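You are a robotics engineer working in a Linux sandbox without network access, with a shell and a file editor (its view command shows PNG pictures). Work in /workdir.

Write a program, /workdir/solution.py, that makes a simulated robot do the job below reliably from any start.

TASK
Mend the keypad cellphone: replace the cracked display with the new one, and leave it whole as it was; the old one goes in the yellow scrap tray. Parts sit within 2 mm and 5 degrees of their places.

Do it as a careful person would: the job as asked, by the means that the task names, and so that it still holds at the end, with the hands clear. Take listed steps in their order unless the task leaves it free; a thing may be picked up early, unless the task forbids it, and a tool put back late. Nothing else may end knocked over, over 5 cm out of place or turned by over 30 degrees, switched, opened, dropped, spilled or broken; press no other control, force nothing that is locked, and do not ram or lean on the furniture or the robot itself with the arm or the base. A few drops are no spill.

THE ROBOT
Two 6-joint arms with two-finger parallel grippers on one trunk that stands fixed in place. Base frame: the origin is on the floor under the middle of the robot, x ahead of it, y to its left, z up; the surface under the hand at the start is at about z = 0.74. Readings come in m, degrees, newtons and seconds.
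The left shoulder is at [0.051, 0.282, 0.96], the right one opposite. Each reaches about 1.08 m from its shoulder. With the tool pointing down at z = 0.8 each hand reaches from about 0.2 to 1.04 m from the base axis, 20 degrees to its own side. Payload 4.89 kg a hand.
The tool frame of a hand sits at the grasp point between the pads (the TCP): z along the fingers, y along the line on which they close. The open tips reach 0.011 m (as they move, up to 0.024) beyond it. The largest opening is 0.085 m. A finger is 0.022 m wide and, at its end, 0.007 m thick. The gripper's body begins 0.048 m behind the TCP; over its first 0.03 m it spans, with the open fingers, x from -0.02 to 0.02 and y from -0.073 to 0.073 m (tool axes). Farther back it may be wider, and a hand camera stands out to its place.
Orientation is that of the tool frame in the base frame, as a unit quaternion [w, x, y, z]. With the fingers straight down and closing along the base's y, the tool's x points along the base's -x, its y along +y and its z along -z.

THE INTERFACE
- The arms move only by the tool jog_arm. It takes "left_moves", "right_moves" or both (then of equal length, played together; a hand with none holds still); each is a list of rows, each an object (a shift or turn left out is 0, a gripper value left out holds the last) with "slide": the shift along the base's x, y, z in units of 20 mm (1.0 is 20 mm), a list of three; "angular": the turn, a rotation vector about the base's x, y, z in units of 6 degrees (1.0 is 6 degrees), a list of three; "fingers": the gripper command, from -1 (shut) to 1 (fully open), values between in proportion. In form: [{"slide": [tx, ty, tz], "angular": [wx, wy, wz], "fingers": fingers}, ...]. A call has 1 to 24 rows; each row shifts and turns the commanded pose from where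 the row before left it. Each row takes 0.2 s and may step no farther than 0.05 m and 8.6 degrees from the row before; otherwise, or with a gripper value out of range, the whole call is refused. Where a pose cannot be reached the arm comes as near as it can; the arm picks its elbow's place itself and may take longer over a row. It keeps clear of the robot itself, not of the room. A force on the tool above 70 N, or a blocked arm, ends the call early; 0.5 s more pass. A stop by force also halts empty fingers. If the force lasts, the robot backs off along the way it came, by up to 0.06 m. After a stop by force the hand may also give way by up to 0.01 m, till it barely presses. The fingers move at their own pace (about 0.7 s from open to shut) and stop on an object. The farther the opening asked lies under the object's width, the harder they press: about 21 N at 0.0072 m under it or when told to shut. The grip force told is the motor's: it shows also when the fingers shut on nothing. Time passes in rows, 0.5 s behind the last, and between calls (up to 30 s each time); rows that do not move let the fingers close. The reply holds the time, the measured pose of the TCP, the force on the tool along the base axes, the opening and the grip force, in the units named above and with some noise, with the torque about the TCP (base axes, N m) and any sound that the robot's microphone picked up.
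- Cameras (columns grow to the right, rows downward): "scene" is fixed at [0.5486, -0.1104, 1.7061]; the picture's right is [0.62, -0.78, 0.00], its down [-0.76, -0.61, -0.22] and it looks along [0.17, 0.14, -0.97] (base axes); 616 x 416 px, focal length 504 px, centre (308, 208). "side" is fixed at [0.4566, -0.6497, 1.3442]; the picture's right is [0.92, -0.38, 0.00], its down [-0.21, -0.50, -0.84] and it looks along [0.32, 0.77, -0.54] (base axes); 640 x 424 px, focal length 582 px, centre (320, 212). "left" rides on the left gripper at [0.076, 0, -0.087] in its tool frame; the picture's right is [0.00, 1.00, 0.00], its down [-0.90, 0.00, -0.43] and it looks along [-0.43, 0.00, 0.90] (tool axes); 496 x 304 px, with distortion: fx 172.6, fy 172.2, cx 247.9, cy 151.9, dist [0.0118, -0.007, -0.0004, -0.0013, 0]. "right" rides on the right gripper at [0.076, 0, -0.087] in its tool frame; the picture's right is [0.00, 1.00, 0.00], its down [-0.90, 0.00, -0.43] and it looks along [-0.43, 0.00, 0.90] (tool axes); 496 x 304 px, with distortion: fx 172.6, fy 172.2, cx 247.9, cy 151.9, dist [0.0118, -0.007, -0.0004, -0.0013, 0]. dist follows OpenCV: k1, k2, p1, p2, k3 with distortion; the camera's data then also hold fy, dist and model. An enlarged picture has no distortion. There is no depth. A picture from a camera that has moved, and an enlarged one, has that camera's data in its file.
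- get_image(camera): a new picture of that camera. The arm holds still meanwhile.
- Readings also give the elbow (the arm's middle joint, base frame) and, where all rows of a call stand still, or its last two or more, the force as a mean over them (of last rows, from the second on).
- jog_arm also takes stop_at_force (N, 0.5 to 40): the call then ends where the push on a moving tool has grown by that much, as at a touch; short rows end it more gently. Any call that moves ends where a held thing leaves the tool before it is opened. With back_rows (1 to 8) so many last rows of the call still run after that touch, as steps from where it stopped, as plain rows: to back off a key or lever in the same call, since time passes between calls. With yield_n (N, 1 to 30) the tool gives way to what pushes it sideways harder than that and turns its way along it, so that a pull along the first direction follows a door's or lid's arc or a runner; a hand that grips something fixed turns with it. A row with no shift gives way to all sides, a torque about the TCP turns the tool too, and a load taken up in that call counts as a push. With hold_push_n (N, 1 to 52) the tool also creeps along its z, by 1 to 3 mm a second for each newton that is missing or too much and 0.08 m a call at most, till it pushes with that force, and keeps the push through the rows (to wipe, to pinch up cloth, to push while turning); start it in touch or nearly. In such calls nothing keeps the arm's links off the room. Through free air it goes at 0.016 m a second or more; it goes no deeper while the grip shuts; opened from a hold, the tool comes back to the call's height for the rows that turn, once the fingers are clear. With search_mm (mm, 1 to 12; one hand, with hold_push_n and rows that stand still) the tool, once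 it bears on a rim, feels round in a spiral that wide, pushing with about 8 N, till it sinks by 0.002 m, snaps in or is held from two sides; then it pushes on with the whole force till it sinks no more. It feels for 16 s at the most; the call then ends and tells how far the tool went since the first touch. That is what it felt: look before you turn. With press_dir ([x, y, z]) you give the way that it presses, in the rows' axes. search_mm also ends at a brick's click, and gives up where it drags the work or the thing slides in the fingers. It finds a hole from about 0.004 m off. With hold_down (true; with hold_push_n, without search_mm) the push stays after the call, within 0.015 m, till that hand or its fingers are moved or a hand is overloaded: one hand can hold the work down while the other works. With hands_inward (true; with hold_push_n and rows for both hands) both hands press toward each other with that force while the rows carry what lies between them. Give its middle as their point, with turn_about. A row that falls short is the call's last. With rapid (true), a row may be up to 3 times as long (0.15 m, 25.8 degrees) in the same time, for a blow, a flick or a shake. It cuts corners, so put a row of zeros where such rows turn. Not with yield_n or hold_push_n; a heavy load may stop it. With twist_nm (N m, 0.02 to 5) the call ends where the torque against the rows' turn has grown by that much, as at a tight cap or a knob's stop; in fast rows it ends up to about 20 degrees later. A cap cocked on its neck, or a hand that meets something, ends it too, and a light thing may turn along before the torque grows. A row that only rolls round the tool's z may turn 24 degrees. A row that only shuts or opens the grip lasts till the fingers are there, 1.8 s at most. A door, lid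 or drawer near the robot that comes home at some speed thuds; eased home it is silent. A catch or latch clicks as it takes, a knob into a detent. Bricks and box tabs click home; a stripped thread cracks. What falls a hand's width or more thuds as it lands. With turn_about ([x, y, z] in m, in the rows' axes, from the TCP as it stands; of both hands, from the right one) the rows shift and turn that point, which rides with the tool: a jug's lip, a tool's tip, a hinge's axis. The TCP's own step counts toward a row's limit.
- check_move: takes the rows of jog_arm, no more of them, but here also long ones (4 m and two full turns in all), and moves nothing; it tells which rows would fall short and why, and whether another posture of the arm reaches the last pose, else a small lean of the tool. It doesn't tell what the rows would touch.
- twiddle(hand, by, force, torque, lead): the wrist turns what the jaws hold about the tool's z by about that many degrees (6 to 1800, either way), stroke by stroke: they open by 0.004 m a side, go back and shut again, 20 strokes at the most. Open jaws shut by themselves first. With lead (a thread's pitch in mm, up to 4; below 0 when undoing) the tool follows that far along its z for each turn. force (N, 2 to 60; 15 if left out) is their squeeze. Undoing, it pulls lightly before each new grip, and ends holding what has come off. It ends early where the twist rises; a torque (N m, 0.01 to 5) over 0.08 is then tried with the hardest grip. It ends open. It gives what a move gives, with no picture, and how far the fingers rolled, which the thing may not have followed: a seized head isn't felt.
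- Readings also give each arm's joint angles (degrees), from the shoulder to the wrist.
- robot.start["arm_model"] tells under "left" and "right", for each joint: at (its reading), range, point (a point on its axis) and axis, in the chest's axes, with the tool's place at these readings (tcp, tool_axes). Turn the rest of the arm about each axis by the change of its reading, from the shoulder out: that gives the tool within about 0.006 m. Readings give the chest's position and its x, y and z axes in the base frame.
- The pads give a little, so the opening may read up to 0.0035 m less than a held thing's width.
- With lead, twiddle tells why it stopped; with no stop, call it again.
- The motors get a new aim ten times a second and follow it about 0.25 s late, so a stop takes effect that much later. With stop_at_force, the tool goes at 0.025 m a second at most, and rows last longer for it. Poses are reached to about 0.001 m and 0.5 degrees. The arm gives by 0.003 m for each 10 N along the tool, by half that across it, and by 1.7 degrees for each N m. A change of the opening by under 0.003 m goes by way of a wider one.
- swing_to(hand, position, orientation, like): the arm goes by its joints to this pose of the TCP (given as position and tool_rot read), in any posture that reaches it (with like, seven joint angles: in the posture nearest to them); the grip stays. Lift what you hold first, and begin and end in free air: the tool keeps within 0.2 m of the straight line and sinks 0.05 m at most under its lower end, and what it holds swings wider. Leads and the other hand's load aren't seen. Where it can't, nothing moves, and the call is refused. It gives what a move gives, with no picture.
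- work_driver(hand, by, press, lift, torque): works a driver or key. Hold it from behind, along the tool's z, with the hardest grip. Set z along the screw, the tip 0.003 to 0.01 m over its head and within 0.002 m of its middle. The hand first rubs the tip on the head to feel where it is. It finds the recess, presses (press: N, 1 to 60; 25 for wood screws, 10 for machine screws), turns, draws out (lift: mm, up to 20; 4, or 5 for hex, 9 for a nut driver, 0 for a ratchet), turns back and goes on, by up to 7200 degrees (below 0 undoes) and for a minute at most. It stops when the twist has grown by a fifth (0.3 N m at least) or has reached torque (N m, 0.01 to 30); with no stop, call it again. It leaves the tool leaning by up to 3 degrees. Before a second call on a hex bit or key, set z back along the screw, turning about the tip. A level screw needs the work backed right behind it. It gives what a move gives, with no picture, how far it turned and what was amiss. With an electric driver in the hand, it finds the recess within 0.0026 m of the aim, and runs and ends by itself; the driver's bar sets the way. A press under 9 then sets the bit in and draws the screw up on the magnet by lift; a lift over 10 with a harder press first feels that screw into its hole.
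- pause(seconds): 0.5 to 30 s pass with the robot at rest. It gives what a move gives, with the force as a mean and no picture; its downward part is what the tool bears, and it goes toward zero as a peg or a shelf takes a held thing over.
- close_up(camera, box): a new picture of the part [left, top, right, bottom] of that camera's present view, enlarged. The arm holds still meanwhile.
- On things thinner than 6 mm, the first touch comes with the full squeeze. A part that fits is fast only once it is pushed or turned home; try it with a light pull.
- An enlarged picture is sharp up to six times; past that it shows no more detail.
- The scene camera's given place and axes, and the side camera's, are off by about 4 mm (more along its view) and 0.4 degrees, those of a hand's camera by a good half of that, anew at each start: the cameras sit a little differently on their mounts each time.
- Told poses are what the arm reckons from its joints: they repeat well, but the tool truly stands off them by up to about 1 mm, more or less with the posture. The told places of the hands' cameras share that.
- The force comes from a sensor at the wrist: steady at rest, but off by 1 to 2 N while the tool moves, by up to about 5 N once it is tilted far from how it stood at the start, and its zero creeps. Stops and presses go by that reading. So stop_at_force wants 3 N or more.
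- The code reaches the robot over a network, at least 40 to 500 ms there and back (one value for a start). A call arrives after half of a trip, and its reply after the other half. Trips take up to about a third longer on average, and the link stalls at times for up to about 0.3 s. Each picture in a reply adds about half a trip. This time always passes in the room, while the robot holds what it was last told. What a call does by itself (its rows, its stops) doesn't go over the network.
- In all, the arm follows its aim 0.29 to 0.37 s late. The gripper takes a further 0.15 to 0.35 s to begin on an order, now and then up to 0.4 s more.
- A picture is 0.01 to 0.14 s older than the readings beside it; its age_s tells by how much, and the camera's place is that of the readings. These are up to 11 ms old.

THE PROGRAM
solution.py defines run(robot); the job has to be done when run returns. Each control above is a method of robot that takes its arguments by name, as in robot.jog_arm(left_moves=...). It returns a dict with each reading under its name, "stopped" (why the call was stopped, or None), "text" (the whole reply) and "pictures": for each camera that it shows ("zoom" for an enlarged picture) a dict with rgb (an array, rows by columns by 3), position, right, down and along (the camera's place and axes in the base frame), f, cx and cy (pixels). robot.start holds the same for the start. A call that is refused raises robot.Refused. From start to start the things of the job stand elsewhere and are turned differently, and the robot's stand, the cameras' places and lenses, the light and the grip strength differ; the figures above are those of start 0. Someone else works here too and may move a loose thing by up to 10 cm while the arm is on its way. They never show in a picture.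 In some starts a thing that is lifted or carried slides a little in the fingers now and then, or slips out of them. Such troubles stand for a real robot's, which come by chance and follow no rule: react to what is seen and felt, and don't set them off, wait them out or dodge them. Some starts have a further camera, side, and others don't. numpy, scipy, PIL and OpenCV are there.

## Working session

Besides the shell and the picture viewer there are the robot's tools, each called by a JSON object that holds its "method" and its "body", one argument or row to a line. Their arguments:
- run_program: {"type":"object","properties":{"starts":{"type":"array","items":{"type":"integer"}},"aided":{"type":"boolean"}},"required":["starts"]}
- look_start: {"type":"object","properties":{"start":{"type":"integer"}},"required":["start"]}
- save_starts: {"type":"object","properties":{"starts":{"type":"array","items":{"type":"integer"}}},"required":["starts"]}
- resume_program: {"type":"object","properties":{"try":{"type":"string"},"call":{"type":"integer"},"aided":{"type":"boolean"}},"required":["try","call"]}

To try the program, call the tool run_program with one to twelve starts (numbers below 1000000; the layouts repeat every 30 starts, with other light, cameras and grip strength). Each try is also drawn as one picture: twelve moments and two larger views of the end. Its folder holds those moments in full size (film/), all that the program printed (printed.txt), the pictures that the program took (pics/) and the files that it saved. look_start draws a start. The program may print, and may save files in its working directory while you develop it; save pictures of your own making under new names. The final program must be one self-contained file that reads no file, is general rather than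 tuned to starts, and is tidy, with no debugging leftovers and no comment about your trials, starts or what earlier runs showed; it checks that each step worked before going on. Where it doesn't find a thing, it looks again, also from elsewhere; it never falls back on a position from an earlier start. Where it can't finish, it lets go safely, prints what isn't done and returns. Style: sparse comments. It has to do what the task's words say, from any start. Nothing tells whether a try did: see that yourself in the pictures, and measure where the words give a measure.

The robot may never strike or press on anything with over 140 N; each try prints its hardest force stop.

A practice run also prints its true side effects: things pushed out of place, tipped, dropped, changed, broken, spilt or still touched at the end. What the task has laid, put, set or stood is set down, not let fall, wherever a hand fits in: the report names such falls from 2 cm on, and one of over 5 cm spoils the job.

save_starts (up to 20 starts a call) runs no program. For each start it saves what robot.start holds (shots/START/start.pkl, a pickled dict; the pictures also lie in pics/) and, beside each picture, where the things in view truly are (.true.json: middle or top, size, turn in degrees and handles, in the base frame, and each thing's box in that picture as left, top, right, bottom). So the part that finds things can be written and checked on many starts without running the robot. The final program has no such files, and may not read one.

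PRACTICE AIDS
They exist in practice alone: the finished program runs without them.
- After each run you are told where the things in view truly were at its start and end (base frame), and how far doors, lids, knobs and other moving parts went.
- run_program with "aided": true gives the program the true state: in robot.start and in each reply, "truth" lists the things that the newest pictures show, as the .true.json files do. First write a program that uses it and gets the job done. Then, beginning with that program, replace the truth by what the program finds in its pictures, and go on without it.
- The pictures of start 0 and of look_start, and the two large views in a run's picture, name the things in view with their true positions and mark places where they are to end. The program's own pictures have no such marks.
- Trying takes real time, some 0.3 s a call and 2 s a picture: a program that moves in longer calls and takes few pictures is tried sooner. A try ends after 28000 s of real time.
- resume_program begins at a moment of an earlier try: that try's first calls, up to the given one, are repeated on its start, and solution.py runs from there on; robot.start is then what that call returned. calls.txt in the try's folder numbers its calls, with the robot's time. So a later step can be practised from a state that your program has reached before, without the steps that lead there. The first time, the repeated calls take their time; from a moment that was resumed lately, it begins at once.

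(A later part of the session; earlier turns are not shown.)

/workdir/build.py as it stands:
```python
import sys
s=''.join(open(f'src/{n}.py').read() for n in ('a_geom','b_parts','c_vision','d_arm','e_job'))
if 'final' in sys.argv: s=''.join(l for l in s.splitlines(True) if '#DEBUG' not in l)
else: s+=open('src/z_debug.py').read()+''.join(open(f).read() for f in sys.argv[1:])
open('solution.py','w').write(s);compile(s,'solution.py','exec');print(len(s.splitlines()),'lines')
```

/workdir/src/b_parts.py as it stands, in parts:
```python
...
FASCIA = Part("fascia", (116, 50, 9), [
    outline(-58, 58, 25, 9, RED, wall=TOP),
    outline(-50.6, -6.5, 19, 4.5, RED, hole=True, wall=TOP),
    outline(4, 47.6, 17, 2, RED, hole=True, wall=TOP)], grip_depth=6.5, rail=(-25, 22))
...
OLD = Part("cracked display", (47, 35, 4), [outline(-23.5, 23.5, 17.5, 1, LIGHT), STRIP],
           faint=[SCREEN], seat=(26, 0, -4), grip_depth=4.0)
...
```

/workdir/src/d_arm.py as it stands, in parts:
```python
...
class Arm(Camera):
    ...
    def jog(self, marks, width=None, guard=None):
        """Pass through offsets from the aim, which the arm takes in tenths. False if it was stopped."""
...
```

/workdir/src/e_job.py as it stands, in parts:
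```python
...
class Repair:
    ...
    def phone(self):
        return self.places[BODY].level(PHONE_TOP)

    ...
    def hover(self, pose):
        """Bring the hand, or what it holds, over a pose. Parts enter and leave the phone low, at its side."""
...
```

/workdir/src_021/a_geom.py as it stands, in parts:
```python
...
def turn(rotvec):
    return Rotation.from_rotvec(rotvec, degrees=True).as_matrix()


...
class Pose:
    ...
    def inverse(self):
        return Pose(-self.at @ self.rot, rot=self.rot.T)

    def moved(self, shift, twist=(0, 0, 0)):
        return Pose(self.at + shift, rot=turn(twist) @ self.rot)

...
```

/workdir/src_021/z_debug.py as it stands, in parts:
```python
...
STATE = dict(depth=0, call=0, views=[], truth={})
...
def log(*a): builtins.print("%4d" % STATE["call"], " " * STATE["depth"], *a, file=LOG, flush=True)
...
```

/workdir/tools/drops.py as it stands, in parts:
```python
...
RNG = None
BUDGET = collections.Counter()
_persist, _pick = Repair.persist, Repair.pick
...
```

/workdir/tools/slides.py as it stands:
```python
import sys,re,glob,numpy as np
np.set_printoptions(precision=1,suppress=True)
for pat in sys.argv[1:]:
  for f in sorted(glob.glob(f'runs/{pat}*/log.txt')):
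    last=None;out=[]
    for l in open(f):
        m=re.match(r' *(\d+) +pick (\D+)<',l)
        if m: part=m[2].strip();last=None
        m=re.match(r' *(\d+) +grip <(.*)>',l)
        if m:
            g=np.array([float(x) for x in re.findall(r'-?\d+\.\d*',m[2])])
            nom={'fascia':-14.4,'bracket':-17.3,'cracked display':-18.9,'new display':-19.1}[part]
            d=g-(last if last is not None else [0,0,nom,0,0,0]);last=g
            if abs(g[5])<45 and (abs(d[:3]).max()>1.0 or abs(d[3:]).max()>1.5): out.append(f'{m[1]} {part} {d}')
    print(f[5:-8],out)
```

{"method": "run_program", "body": {
  "starts": [62,7],
  "aided": true
}}

```text
start 62: the program ran to its end; ended at 773 s after 368 calls; force stops 0; side effects: none; picture: runs/026_start62/film.png
truly, at the start (base frame, m): keypad middle [0.727, 0.075, 0.778], turned -90.0 degrees; new display middle [0.72, 0.195, 0.756], turned -90.0 degrees; display bracket middle [0.781, 0.075, 0.777], turned -90.0 degrees; phone fascia middle [0.755, 0.075, 0.777], turned -90.0 degrees; cracked display middle [0.781, 0.075, 0.776], turned -90.0 degrees; scrap top [0.755, -0.128, 0.75], turned -90.0 degrees; yellow screen cloth middle [0.734, 0.521, 0.76], its own corners [[0.772, 0.514, 0.741], [0.722, 0.603, 0.741], [0.692, 0.46, 0.745], [0.742, 0.403, 0.742]], 22% lying open; yellow scrap tray middle [0.755, -0.128, 0.757], turned -90.0 degrees; pink polishing cloth middle [0.74, -0.344, 0.758], its own corners [[0.743, -0.425, 0.741], [0.679, -0.331, 0.741], [0.708, -0.233, 0.752], [0.785, -0.397, 0.741]], 38% lying open; orange dusting cloth middle [0.979, 0.514, 0.757], its own corners [[0.951, 0.441, 0.752], [0.906, 0.505, 0.741], [0.943, 0.639, 0.744], [1.098, 0.528, 0.741]],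 37% lying open; clamped keypad phone middle [0.763, 0.075, 0.761], turned -90.0 degrees; grey repair mat middle [0.765, 0.075, 0.747], turned -90.0 degrees
truly, at the end (base frame, m): keypad middle [0.726, 0.075, 0.778], turned -90.0 degrees; new display middle [0.781, 0.075, 0.776], turned -90.0 degrees; display bracket middle [0.781, 0.075, 0.777], turned -90.0 degrees; phone fascia middle [0.755, 0.075, 0.777], turned -90.0 degrees; cracked display middle [0.757, -0.128, 0.752], turned -90.0 degrees; scrap top [0.755, -0.128, 0.75], turned -90.0 degrees; clamped keypad phone middle [0.762, 0.075, 0.761], turned -90.0 degrees; grey repair mat middle [0.765, 0.075, 0.747], turned -90.0 degrees; yellow scrap tray middle [0.755, -0.128, 0.757], turned -90.0 degrees; display change leaflet middle [1.025, -0.011, 0.873], turned -87.0 degrees
[120] Trouble: the cracked display is no longer seen where it was.
[229] Trouble: the new display is no longer seen where it was.
[368] The phone is mended.

start 7: the program ran to its end; ended at 720 s after 371 calls; force stops 0; side effects: none; picture: runs/026_start7/film.png
truly, at the start (base frame, m): keypad middle [0.627, -0.025, 0.778], turned -90.0 degrees; new display middle [0.62, 0.095, 0.756], turned -90.0 degrees; display bracket middle [0.681, -0.025, 0.777], turned -90.0 degrees; phone fascia middle [0.655, -0.025, 0.777], turned -90.0 degrees; cracked display middle [0.681, -0.025, 0.776], turned -90.0 degrees; scrap top [0.655, -0.228, 0.75], turned -90.0 degrees; clamped keypad phone middle [0.663, -0.025, 0.761], turned -90.0 degrees; yellow scrap tray middle [0.655, -0.228, 0.757], turned -90.0 degrees; grey repair mat middle [0.665, -0.025, 0.747], turned -90.0 degrees; yellow screen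 cloth middle [0.634, 0.421, 0.76], its own corners [[0.672, 0.414, 0.741], [0.622, 0.503, 0.741], [0.592, 0.36, 0.745], [0.642, 0.303, 0.742]], 22% lying open; display change leaflet middle [0.958, -0.001, 0.873], turned -88.0 degrees; pink polishing cloth middle [0.64, -0.444, 0.758], its own corners [[0.643, -0.525, 0.741], [0.579, -0.431, 0.741], [0.608, -0.333, 0.752], [0.685, -0.497, 0.741]], 38% lying open; orange dusting cloth middle [0.879, 0.414, 0.757], its own corners [[0.851, 0.341, 0.752], [0.806, 0.405, 0.741], [0.843, 0.539, 0.744], [0.998, 0.428, 0.741]], 37% lying open
truly, at the end (base frame, m): keypad middle [0.626, -0.025, 0.778], turned -90.0 degrees; new display middle [0.681, -0.025, 0.776], turned -90.0 degrees; display bracket middle [0.681, -0.025, 0.777], turned -90.0 degrees; phone fascia middle [0.655, -0.025, 0.777], turned -90.0 degrees; cracked display middle [0.658, -0.228, 0.752], turned -90.0 degrees; scrap top [0.655, -0.228, 0.75], turned -90.0 degrees; clamped keypad phone middle [0.662, -0.025, 0.761], turned -90.0 degrees; grey repair mat middle [0.665, -0.025, 0.747], turned -90.0 degrees; yellow scrap tray middle [0.655, -0.228, 0.757], turned -90.0 degrees; display change leaflet middle [0.958, -0.001, 0.873], turned -88.0 degrees; yellow screen cloth middle [0.634, 0.421, 0.76], its own corners [[0.672, 0.414, 0.741], [0.622, 0.503, 0.741], [0.592, 0.36, 0.745], [0.642, 0.303, 0.742]], 22% lying open
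[118] Trouble: the cracked display is no longer seen where it was.
[229] Trouble: the new display is no longer seen where it was.
[371] The phone is mended.
```

```bash
cd /workdir && python3 tools/slides.py 025 | grep -v '\[\]'; cat > tools/drops3.py <<'E'

# practice harness: one drop per step, anywhere along the real carry; also wrong memories of tray and phone
def pick(self, part, destination):
    _pick(self, part, destination)
    if BUDGET[part] <= 0:
        return
    BUDGET[part] -= 1
    a, b = self.phone.inverse()([self.taken_from.at, destination.at])
    inner, outer = sorted([a, b], key=lambda p: abs(p[1]))
    y = RNG.uniform(0, 1) ** 1.4 * abs(outer[1])
    x = np.interp(y, [0, 50, abs(outer[1])], [inner[0], inner[0], outer[0]])
    self.hover(self.phone * Pose([x, y * np.sign(outer[1]), 0], RNG.uniform(-8, 8)))
    log("DROP", part.name, self.phone.inverse() * self.arm.pose * self.arm.grip)
    self.arm.jog([np.zeros(6)], self.arm.span + 20)
Repair.pick = pick
SEED = 5
_locate = Repair.locate
def locate(self, part, slack=0.5):
    if part.top and self.arm.held in (OLD, FASCIA) and not STATE.get(part):
        STATE[part] = True
        self.places[part] = self.places[part].moved(turn([0, 0, RNG.uniform(90, 270)]) @ [RNG.uniform(30, 90), 0, 0])
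        log("PRINT misplaced", part, self.places[part])
    return _locate(self, part, slack)
Repair.locate = locate
E
python3 build.py tools/drops.py tools/drops3.py
```

```text
025_start60 ['75 bracket [ 0.8 -0.  -1.1  0.   0.2 -0.1]', '140 new display [-0.9  0.   0.3 -2.8 -0.2  0.1]']
025_start61 ['144 new display [ 0.1 -0.1  0.3 -2.2 -0.1 -0.2]']
025_start62 ['142 new display [-0.5  0.1  0.3 -2.1 -0.  -0.1]']
025_start64 ['142 new display [ 0.3  0.   0.7 -2.1 -0.5 -0.2]']
025_start67 ['143 new display [-0.  -0.   0.2 -2.5  0.  -0.1]']
025_start70 ['144 new display [ 0.4  0.   0.5  2.3 -0.2 -0.1]']
025_start71 ['78 bracket [ 0.4  0.2 -1.2 -0.1  0.2  0.1]', '142 new display [-0.1  0.1  0.6  2.9 -0.6  0.4]']
1004 lines
```

{"method": "run_program", "body": {
  "starts": [10,12,14,17,20,23,24,27],
  "aided": true
}}

```text
start 10: the program ran to its end; ended at 646 s after 485 calls; force stops 0; side effects: none; picture: runs/027_start10/film.png
truly, at the start (base frame, m): keypad middle [0.727, -0.025, 0.778], turned -90.0 degrees; new display middle [0.72, 0.095, 0.756], turned -90.0 degrees; display bracket middle [0.781, -0.025, 0.777], turned -90.0 degrees; phone fascia middle [0.755, -0.025, 0.777], turned -90.0 degrees; cracked display middle [0.781, -0.025, 0.776], turned -90.0 degrees; scrap top [0.755, -0.228, 0.75], turned -90.0 degrees; yellow scrap tray middle [0.755, -0.228, 0.757], turned -90.0 degrees; clamped keypad phone middle [0.763, -0.025, 0.761], turned -90.0 degrees; grey repair mat middle [0.765, -0.025, 0.747], turned -90.0 degrees; yellow screen cloth middle [0.734, 0.421, 0.76], its own corners [[0.772, 0.414, 0.741], [0.722, 0.503, 0.741], [0.692, 0.36, 0.745], [0.742, 0.303, 0.742]], 22% lying open; pink polishing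 cloth middle [0.74, -0.444, 0.758], its own corners [[0.743, -0.525, 0.741], [0.679, -0.431, 0.741], [0.708, -0.333, 0.752], [0.785, -0.497, 0.741]], 38% lying open; display change leaflet middle [1.02, 0.033, 0.873], turned -84.0 degrees
truly, at the end (base frame, m): keypad middle [0.726, -0.025, 0.778], turned -90.0 degrees; new display middle [0.781, -0.025, 0.776], turned -90.0 degrees; display bracket middle [0.781, -0.025, 0.777], turned -90.0 degrees; phone fascia middle [0.755, -0.025, 0.777], turned -90.0 degrees; cracked display middle [0.754, -0.228, 0.752], turned -89.0 degrees; scrap top [0.753, -0.228, 0.75], turned -89.0 degrees; clamped keypad phone middle [0.762, -0.025, 0.761], turned -90.0 degrees; grey repair mat middle [0.765, -0.025, 0.747], turned -90.0 degrees; yellow scrap tray middle [0.753, -0.228, 0.757], turned -89.0 degrees; display change leaflet middle [1.02, 0.033, 0.873], turned -84.0 degrees
[48] Trouble: the fascia is not in the fingers.
[113] Trouble: the bracket is not in the fingers.
[179] Trouble: the cracked display is not in the fingers.
[267] Trouble: the new display is not in the fingers.
[347] Trouble: the bracket is not in the fingers.
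[397] Trouble: the fascia is not in the fingers.
[485] The phone is mended.

start 12: the program ran to its end; ended at 532 s after 413 calls; force stops 0; side effects: none; picture: runs/027_start12/film.png
truly, at the start (base frame, m): keypad middle [0.676, 0.125, 0.778], turned -90.0 degrees; new display middle [0.67, 0.245, 0.756], turned -90.0 degrees; display bracket middle [0.731, 0.125, 0.777], turned -90.0 degrees; phone fascia middle [0.705, 0.125, 0.777], turned -90.0 degrees; cracked display middle [0.731, 0.125, 0.776], turned -90.0 degrees; scrap top [0.705, -0.078, 0.75], turned -90.0 degrees; yellow scrap tray middle [0.705, -0.078, 0.757], turned -90.0 degrees; clamped keypad phone middle [0.712, 0.125, 0.761], turned -90.0 degrees; pink polishing cloth middle [0.69, -0.294, 0.758], its own corners [[0.693, -0.374, 0.741], [0.629, -0.28, 0.741], [0.659, -0.183, 0.752], [0.735, -0.347, 0.741]], 38% lying open; grey repair mat middle [0.715, 0.125, 0.747], turned -90.0 degrees
truly, at the end (base frame, m): keypad middle [0.676, 0.125, 0.778], turned -90.0 degrees; new display middle [0.731, 0.125, 0.776], turned -90.0 degrees; display bracket middle [0.731, 0.125, 0.777], turned -90.0 degrees; phone fascia middle [0.705, 0.125, 0.777], turned -90.0 degrees; cracked display middle [0.708, -0.078, 0.752], turned -90.0 degrees; scrap top [0.705, -0.078, 0.75], turned -90.0 degrees; clamped keypad phone middle [0.712, 0.125, 0.761], turned -90.0 degrees; grey repair mat middle [0.715, 0.125, 0.747], turned -90.0 degrees; yellow scrap tray middle [0.705, -0.078, 0.757], turned -90.0 degrees; display change leaflet middle [0.993, 0.213, 0.873], turned -96.0 degrees; pink polishing cloth middle [0.69, -0.294, 0.758], its own corners [[0.693,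 -0.374, 0.741], [0.629, -0.28, 0.741], [0.659, -0.183, 0.752], [0.735, -0.347, 0.741]], 38% lying open
[45] Trouble: the fascia is not in the fingers.
[107] Trouble: the bracket is not in the fingers.
[135] Trouble: the cracked display is not in the fingers.
[206] Trouble: the new display is not in the fingers.
[291] Trouble: the bracket is not in the fingers.
[367] Trouble: the fascia is not in the fingers.
[413] The phone is mended.

start 14: the program ran to its end; ended at 743 s after 538 calls; force stops 0; side effects: none; picture: runs/027_start14/film.png
truly, at the start (base frame, m): keypad middle [0.676, 0.025, 0.778], turned -90.0 degrees; new display middle [0.67, 0.145, 0.756], turned -90.0 degrees; display bracket middle [0.731, 0.025, 0.777], turned -90.0 degrees; phone fascia middle [0.705, 0.025, 0.777], turned -90.0 degrees; cracked display middle [0.731, 0.025, 0.776], turned -90.0 degrees; scrap top [0.705, -0.178, 0.75], turned -90.0 degrees; clamped keypad phone middle [0.712, 0.025, 0.761], turned -90.0 degrees; yellow screen cloth middle [0.684, 0.471, 0.76], its own corners [[0.721, 0.464, 0.741], [0.672, 0.553, 0.741], [0.641, 0.41, 0.745], [0.692, 0.353, 0.742]], 22% lying open; grey repair mat middle [0.715, 0.025, 0.747], turned -90.0 degrees; pink polishing cloth middle [0.69, -0.394, 0.758], its own corners [[0.693, -0.474, 0.741], [0.63, -0.38, 0.741], [0.659, -0.283, 0.752], [0.735, -0.447, 0.741]], 38% lying open; yellow scrap tray middle [0.705, -0.178, 0.757], turned -90.0 degrees; orange dusting cloth middle [0.929, 0.465, 0.757], its own corners [[0.901, 0.392, 0.752], [0.856, 0.456, 0.741], [0.893, 0.589, 0.744], [1.048, 0.479, 0.741]], 37% lying open
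truly, at the end (base frame, m): keypad middle [0.677, 0.026, 0.778], turned -90.0 degrees; new display middle [0.731, 0.025, 0.776], turned -90.0 degrees; display bracket middle [0.731, 0.025, 0.777], turned -90.0 degrees; phone fascia middle [0.705, 0.025, 0.777], turned -90.0 degrees; cracked display middle [0.708, -0.177, 0.752], turned -90.0 degrees; scrap top [0.705, -0.178, 0.75], turned -90.0 degrees; clamped keypad phone middle [0.712, 0.025, 0.761], turned -90.0 degrees; grey repair mat middle [0.715, 0.025, 0.747], turned -90.0 degrees; yellow scrap tray middle [0.705, -0.178, 0.757], turned -90.0 degrees; display change leaflet middle [0.992, -0.01, 0.873], turned -94.0 degrees
[48] Trouble: the fascia is not in the fingers.
[110] Trouble: the bracket is not in the fingers.
[188] Trouble: the cracked display is not in the fingers.
[259] Trouble: the new display is not in the fingers.
[342] Trouble: the bracket is not in the fingers.
[433] Trouble: the fascia is not in the fingers.
[451] Trouble: the fascia is not in the fingers.
[538] The phone is mended.

start 17: the program ran to its end; ended at 686 s after 434 calls; force stops 0; side effects: none; picture: runs/027_start17/film.png
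truly, at the start (base frame, m): keypad middle [0.627, 0.075, 0.778], turned -90.0 degrees; new display middle [0.62, 0.195, 0.756], turned -90.0 degrees; display bracket middle [0.681, 0.075, 0.777], turned -90.0 degrees; phone fascia middle [0.655, 0.075, 0.777], turned -90.0 degrees; cracked display middle [0.681, 0.075, 0.776], turned -90.0 degrees; scrap top [0.655, -0.128, 0.75], turned -90.0 degrees; yellow screen cloth middle [0.634, 0.521, 0.76], its own corners [[0.672, 0.514, 0.741], [0.622, 0.603, 0.741], [0.592, 0.46, 0.745], [0.642, 0.403, 0.742]], 22% lying open; yellow scrap tray middle [0.655, -0.128, 0.757], turned -90.0 degrees; pink polishing cloth middle [0.64, -0.344, 0.758], its own corners [[0.643, -0.425, 0.741], [0.579, -0.331, 0.741], [0.608, -0.233, 0.752], [0.685, -0.397, 0.741]], 38% lying open; orange dusting cloth middle [0.879, 0.514, 0.757], its own corners [[0.851, 0.441, 0.752], [0.806, 0.505, 0.741], [0.843, 0.639, 0.744], [0.998, 0.528, 0.741]], 37% lying open; clamped keypad phone middle [0.663, 0.075, 0.761], turned -90.0 degrees; purple lens cloth middle [0.843, -0.41, 0.754], its own corners [[0.869, -0.376, 0.741], [0.83, -0.296, 0.741], [0.705, -0.4, 0.757], [0.823, -0.461, 0.741]], 44% lying open; grey repair mat middle [0.665, 0.075, 0.747], turned -90.0 degrees; display change leaflet middle [0.922, 0.13, 0.873], turned -83.0 degrees
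truly, at the end (base frame, m): keypad middle [0.626, 0.075, 0.778], turned -90.0 degrees; new display middle [0.681, 0.075, 0.776], turned -90.0 degrees; display bracket middle [0.681, 0.075, 0.777], turned -90.0 degrees; phone fascia middle [0.655, 0.075, 0.777], turned -90.0 degrees; cracked display middle [0.657, -0.128, 0.752], turned -90.0 degrees; scrap top [0.655, -0.128, 0.75], turned -90.0 degrees; clamped keypad phone middle [0.662, 0.075, 0.761], turned -90.0 degrees; grey repair mat middle [0.665, 0.075, 0.747], turned -90.0 degrees; yellow scrap tray middle [0.655, -0.128, 0.757], turned -90.0 degrees; display change leaflet middle [0.922, 0.13, 0.873], turned -83.0 degrees; pink polishing cloth middle [0.64, -0.344, 0.758], its own corners [[0.643, -0.425, 0.741], [0.579, -0.331, 0.741], [0.608, -0.233, 0.752], [0.685, -0.397, 0.741]], 38% lying open
[48] Trouble: the fascia is not in the fingers.
[85] Trouble: the bracket is not in the fingers.
[146] Trouble: the cracked display is not in the fingers.
[161] Trouble: the cracked display is no longer seen where it was.
[222] Trouble: the new display is not in the fingers.
[272] Trouble: the bracket is not in the fingers.
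[318] Trouble: the bracket is not in the fingers.
[380] Trouble: the fascia is not in the fingers.
[434] The phone is mended.

start 20: the program ran to its end; ended at 542 s after 427 calls; force stops 0; side effects: none; picture: runs/027_start20/film.png
truly, at the start (base frame, m): keypad middle [0.627, 0.125, 0.778], turned -90.0 degrees; new display middle [0.62, 0.245, 0.756], turned -90.0 degrees; display bracket middle [0.681, 0.125, 0.777], turned -90.0 degrees; phone fascia middle [0.655, 0.125, 0.777], turned -90.0 degrees; cracked display middle [0.681, 0.125, 0.776], turned -90.0 degrees; scrap top [0.655, -0.078, 0.75], turned -90.0 degrees; yellow screen cloth middle [0.634, 0.571, 0.76], its own corners [[0.672, 0.564, 0.741], [0.622, 0.653, 0.741], [0.592, 0.51, 0.745], [0.642, 0.453, 0.742]], 22% lying open; yellow scrap tray middle [0.655, -0.078, 0.757], turned -90.0 degrees; clamped keypad phone middle [0.663, 0.125, 0.761], turned -90.0 degrees; grey repair mat middle [0.665, 0.125, 0.747], turned -90.0 degrees; pink polishing cloth middle [0.64, -0.294, 0.758], its own corners [[0.643, -0.375, 0.741], [0.579, -0.281, 0.741], [0.608, -0.183, 0.752], [0.685, -0.347, 0.741]], 38% lying open; orange dusting cloth middle [0.879, 0.564, 0.757], its own corners [[0.851, 0.491, 0.752], [0.806, 0.555, 0.741], [0.843, 0.689, 0.744], [0.998, 0.578, 0.741]], 37% lying open
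truly, at the end (base frame, m): keypad middle [0.626, 0.125, 0.778], turned -90.0 degrees; new display middle [0.681, 0.125, 0.776], turned -90.0 degrees; display bracket middle [0.681, 0.125, 0.777], turned -90.0 degrees; phone fascia middle [0.655, 0.125, 0.777], turned -90.0 degrees; cracked display middle [0.657, -0.078, 0.752], turned -90.0 degrees; scrap top [0.655, -0.078, 0.75], turned -90.0 degrees; clamped keypad phone middle [0.662, 0.125, 0.761], turned -90.0 degrees; grey repair mat middle [0.665, 0.125, 0.747], turned -90.0 degrees; yellow scrap tray middle [0.655, -0.078, 0.757], turned -90.0 degrees; display change leaflet middle [0.939, 0.074, 0.873], turned -89.0 degrees; pink polishing cloth middle [0.64, -0.294, 0.758], its own corners [[0.643, -0.375, 0.741], [0.579, -0.281, 0.741], [0.608, -0.183, 0.752], [0.685, -0.347, 0.741]], 38% lying open
[48] Trouble: the fascia is not in the fingers.
[116] Trouble: the bracket is not in the fingers.
[145] Trouble: the cracked display is not in the fingers.
[211] Trouble: the new display is not in the fingers.
[272] Trouble: the bracket is not in the fingers.
[350] Trouble: the fascia is not in the fingers.
[427] The phone is mended.

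start 23: the program ran to its end; ended at 553 s after 420 calls; force stops 0; side effects: none; picture: runs/027_start23/film.png
truly, at the start (base frame, m): keypad middle [0.577, 0.125, 0.778], turned -90.0 degrees; new display middle [0.57, 0.245, 0.756], turned -90.0 degrees; display bracket middle [0.631, 0.125, 0.777], turned -90.0 degrees; phone fascia middle [0.605, 0.125, 0.777], turned -90.0 degrees; cracked display middle [0.631, 0.125, 0.776], turned -90.0 degrees; scrap top [0.605, -0.078, 0.75], turned -90.0 degrees; pink polishing cloth middle [0.59, -0.294, 0.758], its own corners [[0.593, -0.375, 0.741], [0.529, -0.281, 0.741], [0.558, -0.183, 0.752], [0.635, -0.347, 0.741]], 38% lying open; yellow scrap tray middle [0.605, -0.078, 0.757], turned -90.0 degrees; yellow screen cloth middle [0.584, 0.571, 0.76], its own corners [[0.622, 0.564, 0.741], [0.572, 0.653, 0.741], [0.542, 0.51, 0.745], [0.592, 0.453, 0.742]], 22% lying open; orange dusting cloth middle [0.829, 0.564, 0.757], its own corners [[0.801, 0.491, 0.752], [0.756, 0.555, 0.741], [0.793, 0.689, 0.744], [0.948, 0.578, 0.741]], 37% lying open; display change leaflet middle [0.886, 0.161, 0.873], turned -90.0 degrees; purple lens cloth middle [0.793, -0.36, 0.754], its own corners [[0.819, -0.326, 0.741], [0.78, -0.246, 0.741], [0.655, -0.35, 0.757], [0.773, -0.411, 0.741]], 44% lying open; clamped keypad phone middle [0.613, 0.125, 0.761], turned -90.0 degrees; grey repair mat middle [0.615, 0.125, 0.747], turned -90.0 degrees
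truly, at the end (base frame, m): keypad middle [0.577, 0.125, 0.778], turned -90.0 degrees; new display middle [0.631, 0.125, 0.776], turned -90.0 degrees; display bracket middle [0.631, 0.125, 0.777], turned -90.0 degrees; phone fascia middle [0.605, 0.125, 0.777], turned -90.0 degrees; cracked display middle [0.608, -0.079, 0.752], turned -90.0 degrees; scrap top [0.605, -0.078, 0.75], turned -90.0 degrees; clamped keypad phone middle [0.613, 0.125, 0.761], turned -90.0 degrees; grey repair mat middle [0.615, 0.125, 0.747], turned -90.0 degrees; yellow scrap tray middle [0.605, -0.078, 0.757], turned -90.0 degrees; display change leaflet middle [0.886, 0.161, 0.873], turned -90.0 degrees; pink polishing cloth middle [0.59, -0.294, 0.758], its own corners [[0.593, -0.375, 0.741], [0.529, -0.281, 0.741], [0.558, -0.183, 0.752], [0.635, -0.347, 0.741]], 38% lying open
[48] Trouble: the fascia is not in the fingers.
[107] Trouble: the bracket is not in the fingers.
[164] Trouble: the cracked display is not in the fingers.
[232] Trouble: the new display is not in the fingers.
[311] Trouble: the bracket is not in the fingers.
[366] Trouble: the fascia is not in the fingers.
[420] The phone is mended.

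start 24: the program ran to its end; ended at 492 s after 407 calls; force stops 0; side effects: none; picture: runs/027_start24/film.png
truly, at the start (base frame, m): keypad middle [0.627, 0.025, 0.778], turned -90.0 degrees; new display middle [0.62, 0.145, 0.756], turned -90.0 degrees; display bracket middle [0.681, 0.025, 0.777], turned -90.0 degrees; phone fascia middle [0.655, 0.025, 0.777], turned -90.0 degrees; cracked display middle [0.681, 0.025, 0.776], turned -90.0 degrees; scrap top [0.655, -0.178, 0.75], turned -90.0 degrees; yellow scrap tray middle [0.655, -0.178, 0.757], turned -90.0 degrees; pink polishing cloth middle [0.64, -0.394, 0.758], its own corners [[0.643, -0.475, 0.741], [0.579, -0.381, 0.741], [0.608, -0.283, 0.752], [0.685, -0.447, 0.741]], 38% lying open; clamped keypad phone middle [0.663, 0.025, 0.761], turned -90.0 degrees; grey repair mat middle [0.665, 0.025, 0.747], turned -90.0 degrees; purple lens cloth middle [0.843, -0.46, 0.754], its own corners [[0.869, -0.426, 0.741], [0.83, -0.346, 0.741], [0.705, -0.45, 0.757], [0.823, -0.511, 0.741]], 44% lying open; yellow screen cloth middle [0.634, 0.471, 0.76], its own corners [[0.672, 0.464, 0.741], [0.622, 0.553, 0.741], [0.592, 0.41, 0.745], [0.642, 0.353, 0.742]], 22% lying open; display change leaflet middle [0.931, 0.136, 0.873], turned -90.0 degrees
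truly, at the end (base frame, m): keypad middle [0.626, 0.025, 0.778], turned -90.0 degrees; new display middle [0.681, 0.025, 0.776], turned -90.0 degrees; display bracket middle [0.681, 0.025, 0.777], turned -90.0 degrees; phone fascia middle [0.692, -0.025, 0.763], turned -85.0 degrees; cracked display middle [0.658, -0.178, 0.752], turned -90.0 degrees; scrap top [0.655, -0.178, 0.75], turned -90.0 degrees; clamped keypad phone middle [0.663, 0.025, 0.761], turned -90.0 degrees; grey repair mat middle [0.665, 0.025, 0.747], turned -90.0 degrees; yellow scrap tray middle [0.655, -0.178, 0.757], turned -90.0 degrees; display change leaflet middle [0.931, 0.136, 0.873], turned -90.0 degrees; yellow screen cloth middle [0.634, 0.471, 0.76], its own corners [[0.672, 0.464, 0.741], [0.622, 0.553, 0.741], [0.592, 0.41, 0.745], [0.642, 0.353, 0.742]], 22% lying open; pink polishing cloth middle [0.64, -0.394, 0.758], its own corners [[0.643, -0.475, 0.741], [0.579, -0.381, 0.741], [0.608, -0.283, 0.752], [0.685, -0.447, 0.741]], 38% lying open
[49] Trouble: the fascia is not in the fingers.
[80] Trouble: the bracket is not in the fingers.
[139] Trouble: the cracked display is not in the fingers.
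[204] Trouble: the new display is not in the fingers.
[222] Trouble: the fingers don't get down beside the new display.
[301] Trouble: the bracket is not in the fingers.
[383] Trouble: the fascia is not in the fingers.
[403] Trouble: the fascia is not in the fingers.
[405] Stopped: the arm was blocked.
[407] Not done: refit the fascia.

start 27: the program ran to its end; ended at 539 s after 331 calls; force stops 0; side effects: none; picture: runs/027_start27/film.png
truly, at the start (base frame, m): keypad middle [0.577, -0.025, 0.778], turned -90.0 degrees; new display middle [0.57, 0.095, 0.756], turned -90.0 degrees; display bracket middle [0.631, -0.025, 0.777], turned -90.0 degrees; phone fascia middle [0.605, -0.025, 0.777], turned -90.0 degrees; cracked display middle [0.631, -0.025, 0.776], turned -90.0 degrees; scrap top [0.605, -0.228, 0.75], turned -90.0 degrees; yellow scrap tray middle [0.605, -0.228, 0.757], turned -90.0 degrees; pink polishing cloth middle [0.59, -0.444, 0.758], its own corners [[0.593, -0.524, 0.741], [0.53, -0.43, 0.741], [0.559, -0.333, 0.752], [0.635, -0.497, 0.741]], 38% lying open; yellow screen cloth middle [0.584, 0.421, 0.76], its own corners [[0.622, 0.414, 0.741], [0.572, 0.503, 0.741], [0.541, 0.36, 0.745], [0.592, 0.303, 0.742]], 22% lying open; purple lens cloth middle [0.793, -0.51, 0.754], its own corners [[0.819, -0.476, 0.741], [0.78, -0.396, 0.741], [0.655, -0.499, 0.757], [0.773, -0.561, 0.741]], 44% lying open; clamped keypad phone middle [0.613, -0.025, 0.761], turned -90.0 degrees; orange dusting cloth middle [0.829, 0.415, 0.757], its own corners [[0.801, 0.342, 0.752], [0.756, 0.406, 0.741], [0.793, 0.539, 0.744], [0.948, 0.429, 0.741]], 37% lying open; grey repair mat middle [0.615, -0.025, 0.747], turned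 -90.0 degrees; display change leaflet middle [0.902, -0.061, 0.873], turned -93.0 degrees
truly, at the end (base frame, m): keypad middle [0.577, -0.025, 0.778], turned -90.0 degrees; new display middle [0.57, 0.095, 0.756], turned -90.0 degrees; display bracket middle [0.641, 0.159, 0.749], turned -90.0 degrees; phone fascia middle [0.605, -0.127, 0.75], turned -90.0 degrees; cracked display middle [0.61, -0.215, 0.752], turned 93.0 degrees; scrap top [0.605, -0.228, 0.75], turned -90.0 degrees; yellow scrap tray middle [0.605, -0.228, 0.757], turned -90.0 degrees; clamped keypad phone middle [0.613, -0.025, 0.761], turned -90.0 degrees; grey repair mat middle [0.615, -0.025, 0.747], turned -90.0 degrees; pink polishing cloth middle [0.59, -0.444, 0.758], its own corners [[0.593, -0.524, 0.741], [0.53, -0.43, 0.741], [0.559, -0.333, 0.752], [0.635, -0.497, 0.741]], 38% lying open; yellow screen cloth middle [0.584, 0.421, 0.76], its own corners [[0.622, 0.414, 0.741], [0.572, 0.503, 0.741], [0.541, 0.36, 0.745], [0.592, 0.303, 0.742]], 22% lying open; display change leaflet middle [0.902, -0.061, 0.873], turned -93.0 degrees
[51] Trouble: the fascia is not in the fingers.
[113] Trouble: the bracket is not in the fingers.
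[177] Trouble: the cracked display is not in the fingers.
[253] Trouble: the cracked display is not to be seen.
[330] Stopped: not found twice.
[331] Not done: put the cracked display in the tray; fit the new display; refit the bracket; refit the fascia.
```

```bash
cd /workdir && awk '$1>=381' runs/027_start24/log.txt | grep -E "DROP|choose_grasp ->|PRINT|TRUE (phone|clamp)|view|grip <| \. " | sed 's/  */ /g' | cut -c1-200; echo; awk '$1>=175 && $1<=181' runs/027_start27/log.txt | grep -E "DROP|TRUE cr|view" | sed 's/  */ /g'; awk '$1>=431 && $1<=452' runs/027_start14/log.txt | grep -E "DROP|choose_grasp ->|PRINT|TRUE (phone|clamp)|grip <| \. " | sed 's/  */ /g' | cut -c1-150
```

```text
 381 . r 455.9 [696.6 -25.3 812. ] [ 0.23 -0.34 0. ] f [0.4, -0.3, -0.2] w 0.0501 24.7
 381 TRUE phone fascia [0.697, -0.025, 0.794] 0.0 1
 382 . r 457.1 [697. -11.3 811.3] [ 0.34 -0.23 1.15] f [0.5, -1.0, -1.0] w 0.0501 24.8
 382 TRUE phone fascia [0.697, -0.011, 0.793] 1.0 1
 382 DROP fascia <[ 42.02 -36.12 14.87] r[ 0.2 -0.21 1.02]>
 383 . r 458.8 [697. -11.3 811.3] [ 0.34 -0.23 1.15] f [0.1, -0.8, -0.9] w 0.0705 0.1
 383 TRUE phone fascia [0.692, -0.018, 0.766] 5.0 44
 383 PRINT Trouble: the fascia is not in the fingers.
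 384 . r 460.0 [696.9 -11.2 818.8] [ 0.34 -0.23 1.15] f [0.3, -0.3, -1.3] w 0.0705 0.0
 386 . r 461.2 [697. -11.2 817.8] [-0.23 0. 1.15] f [0.3, 0.2, -0.7] w 0.0852 0.1
 387 view 73 fascia OK support 1.00 <[692.68 -20.53 23.03] r[43.34 1.82 4.27]>
 389 . r 462.6 [693.2 -20.7 817.2] [-0.23 0.11 4.47] f [0.0, -0.1, -0.2] w 0.0852 0.2
 390 view 74 fascia OK support 1.00 <[692.73 -20.64 22.93] r[43.37 1.84 4.28]>
 390 choose_grasp -> (<[ 0. 0. -6.5] r[0. 0. 0.]>, 50)
 394 . r 464.2 [693. -20.6 818.4] [-0.23 0.11 4.47] f [0.2, 0.3, -0.3] w 0.0852 0.1
 395 view 75 fascia OK support 1.00 <[692.55 -20.55 23.06] r[43.36 1.83 4.29]>
 395 choose_grasp -> (<[ 0. 0. -6.5] r[0. 0. 0.]>, 50)
 396 . r 466.8 [696.7 -64.3 841.9] [31.92 1.28 4.29] f [0.1, -0.5, 0.1] w 0.0564 0.0
 397 . r 470.9 [693.1 -32.4 789.1] [31.92 1.39 4.29] f [0.3, -1.2, -0.5] w 0.0564 0.0
 398 view 76 fascia OK support 1.00 <[692.73 -20.63 23.02] r[42.75 2.05 4.32]>
 399 . r 472.6 [693.5 -31.5 789.6] [31.92 1.39 4.29] f [0.0, -0.5, -0.5] w 0.0564 0.1
 400 . r 474.1 [693.4 -32.2 789.6] [31.92 1.39 4.29] f [0.2, -0.8, -0.6] w 0.0564 0.1
 401 . r 477.6 [693.5 -27.8 781.9] [31.92 1.39 4.29] f [-0.2, -1.2, -0.6] w 0.0564 0.1
 402 . r 479.3 [694.2 -27. 786.6] [32.06 1.74 4.76] f [0.1, -0.4, 9.9] w 0.042 10.0
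 402 TRUE phone fascia [0.693, -0.019, 0.767] 5.0 46
 403 . r 483.0 [694. -35.8 787.1] [32.64 1.39 4.65] f [0.2, 5.1, 9.9] w 0.042 6.2
 403 TRUE phone fascia [0.692, -0.027, 0.767] 5.0 46
 403 PRINT Trouble: the fascia is not in the fingers.
 404 . r 484.2 [693. -37.2 793.3] [31.95 1.51 4.65] f [0.1, -0.7, -0.6] w 0.0308 0.0 stopped in row 4 (right hand): the held thing left the tool; the commanded pose is now the measured one
 404 TRUE phone fascia [0.692, -0.024, 0.763] 5.0 33
 405 . r 485.5 [694.2 -35.6 787.3] [31.95 1.63 4.53] f [0.4, -0.9, 0.9] w 0.04 0.7
 405 TRUE phone fascia [0.692, -0.025, 0.763] 5.0 32
 405 PRINT Stopped: the arm was blocked.
 406 . r 488.2 [693.8 -35.4 849.9] [31.95 1.74 4.53] f [0.4, -0.9, -1.4] w 0.04 0.0
 406 TRUE phone fascia [0.692, -0.025, 0.763] 5.0 33
 407 . r 492.3 [693.9 -35.9 976.1] [31.95 1.74 4.53] f [0.3, -0.3, -1.3] w 0.04 0.0
 407 PRINT Not done: refit the fascia.

 175 TRUE cracked display [0.631, -0.075, 0.782] 0.0 0
 176 TRUE cracked display [0.611, -0.191, 0.782] -4.0 1
 176 DROP cracked display <[ 5.71 -166.22 2.47] r[ 0.2 0.45 -3.74]>
 177 TRUE cracked display [0.61, -0.215, 0.752] 183.0 180
 181 view 31 cracked display NO support 0.02 <[ 604.34 -188.11 19.04] r[-0.41 7.46 2.06]>
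 431 . r 598.3 [746.4 -24.3 811.8] [ 0.46 -0.34 0.46] f [0.2, -0.6, -0.6] w 0.05 39.9
 431 TRUE phone fascia [0.746, -0.024, 0.793] 0.0 0
 432 . r 599.5 [746.8 -16.2 811.4] [ 0.46 -0.23 5.39] f [-0.5, -0.7, -0.5] w 0.05 39.5
 432 TRUE phone fascia [0.747, -0.016, 0.793] 5.0 0
 432 DROP fascia <[ 42.17 -41.72 14.85] r[-0.03 0.01 5.26]>
 433 . r 601.2 [746.7 -17.3 811.2] [ 0.46 -0.23 5.39] f [0.0, -0.3, -0.3] w 0.07 0.0
 433 TRUE phone fascia [0.747, -0.015, 0.767] 6.0 44
 433 PRINT Trouble: the fascia is not in the fingers.
 434 . r 602.5 [746.8 -16.2 818.5] [ 0.46 -0.23 5.39] f [-0.2, -0.1, -0.6] w 0.07 0.2
 436 . r 603.9 [746.5 -16.9 818.4] [-0.11 -0.23 4.93] f [-0.2, 0.0, 0.0] w 0.0853 0.0
 439 . r 605.8 [746.6 -16.9 818.4] [-0.11 -0.23 5.84] f [-0.3, 0.1, -0.1] w 0.0853 0.1
 440 choose_grasp -> (<[ 0. 0. -6.5] r[0. 0. 0.]>, 50)
 444 . r 608.0 [746.6 -16.9 818.4] [-0.11 -0.23 5.84] f [0.3, 0.1, -0.6] w 0.0853 0.0
 445 choose_grasp -> (<[ 0. 0. -6.5] r[0. 0. 0.]>, 50)
 446 . r 610.9 [751.9 -60.6 842.5] [31.94 1.86 5.69] f [0.3, 0.2, -0.8] w 0.056 0.0
 447 . r 615.1 [748.3 -28.7 790. ] [31.94 1.97 5.69] f [0.4, 0.4, -1.2] w 0.056 0.0
 449 . r 619.2 [748.1 -24.4 783.2] [31.94 1.97 5.69] f [0.4, -0.4, -1.1] w 0.056 0.0
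 450 . r 621.0 [748.8 -24.6 787.9] [31.94 1.63 5.81] f [-0.9, -0.7, 8.7] w 0.0413 4.8
 450 TRUE phone fascia [0.747, -0.017, 0.767] 6.0 47
 451 . r 624.3 [748.4 -30.6 788.6] [33.14 1.63 5.93] f [-0.6, 1.4, 1.0] w 0.0408 2.3 stopped in row 12 (right hand): the held thing left the tool; the
 451 TRUE phone fascia [0.747, -0.023, 0.768] 6.0 49
 451 PRINT Trouble: the fascia is not in the fingers.
 452 . r 627.2 [749. -30.8 855.8] [32.88 1.74 5.81] f [0.0, 0.0, -1.0] w 0.04 0.1
 452 TRUE phone fascia [0.746, -0.019, 0.765] 6.0 37
```

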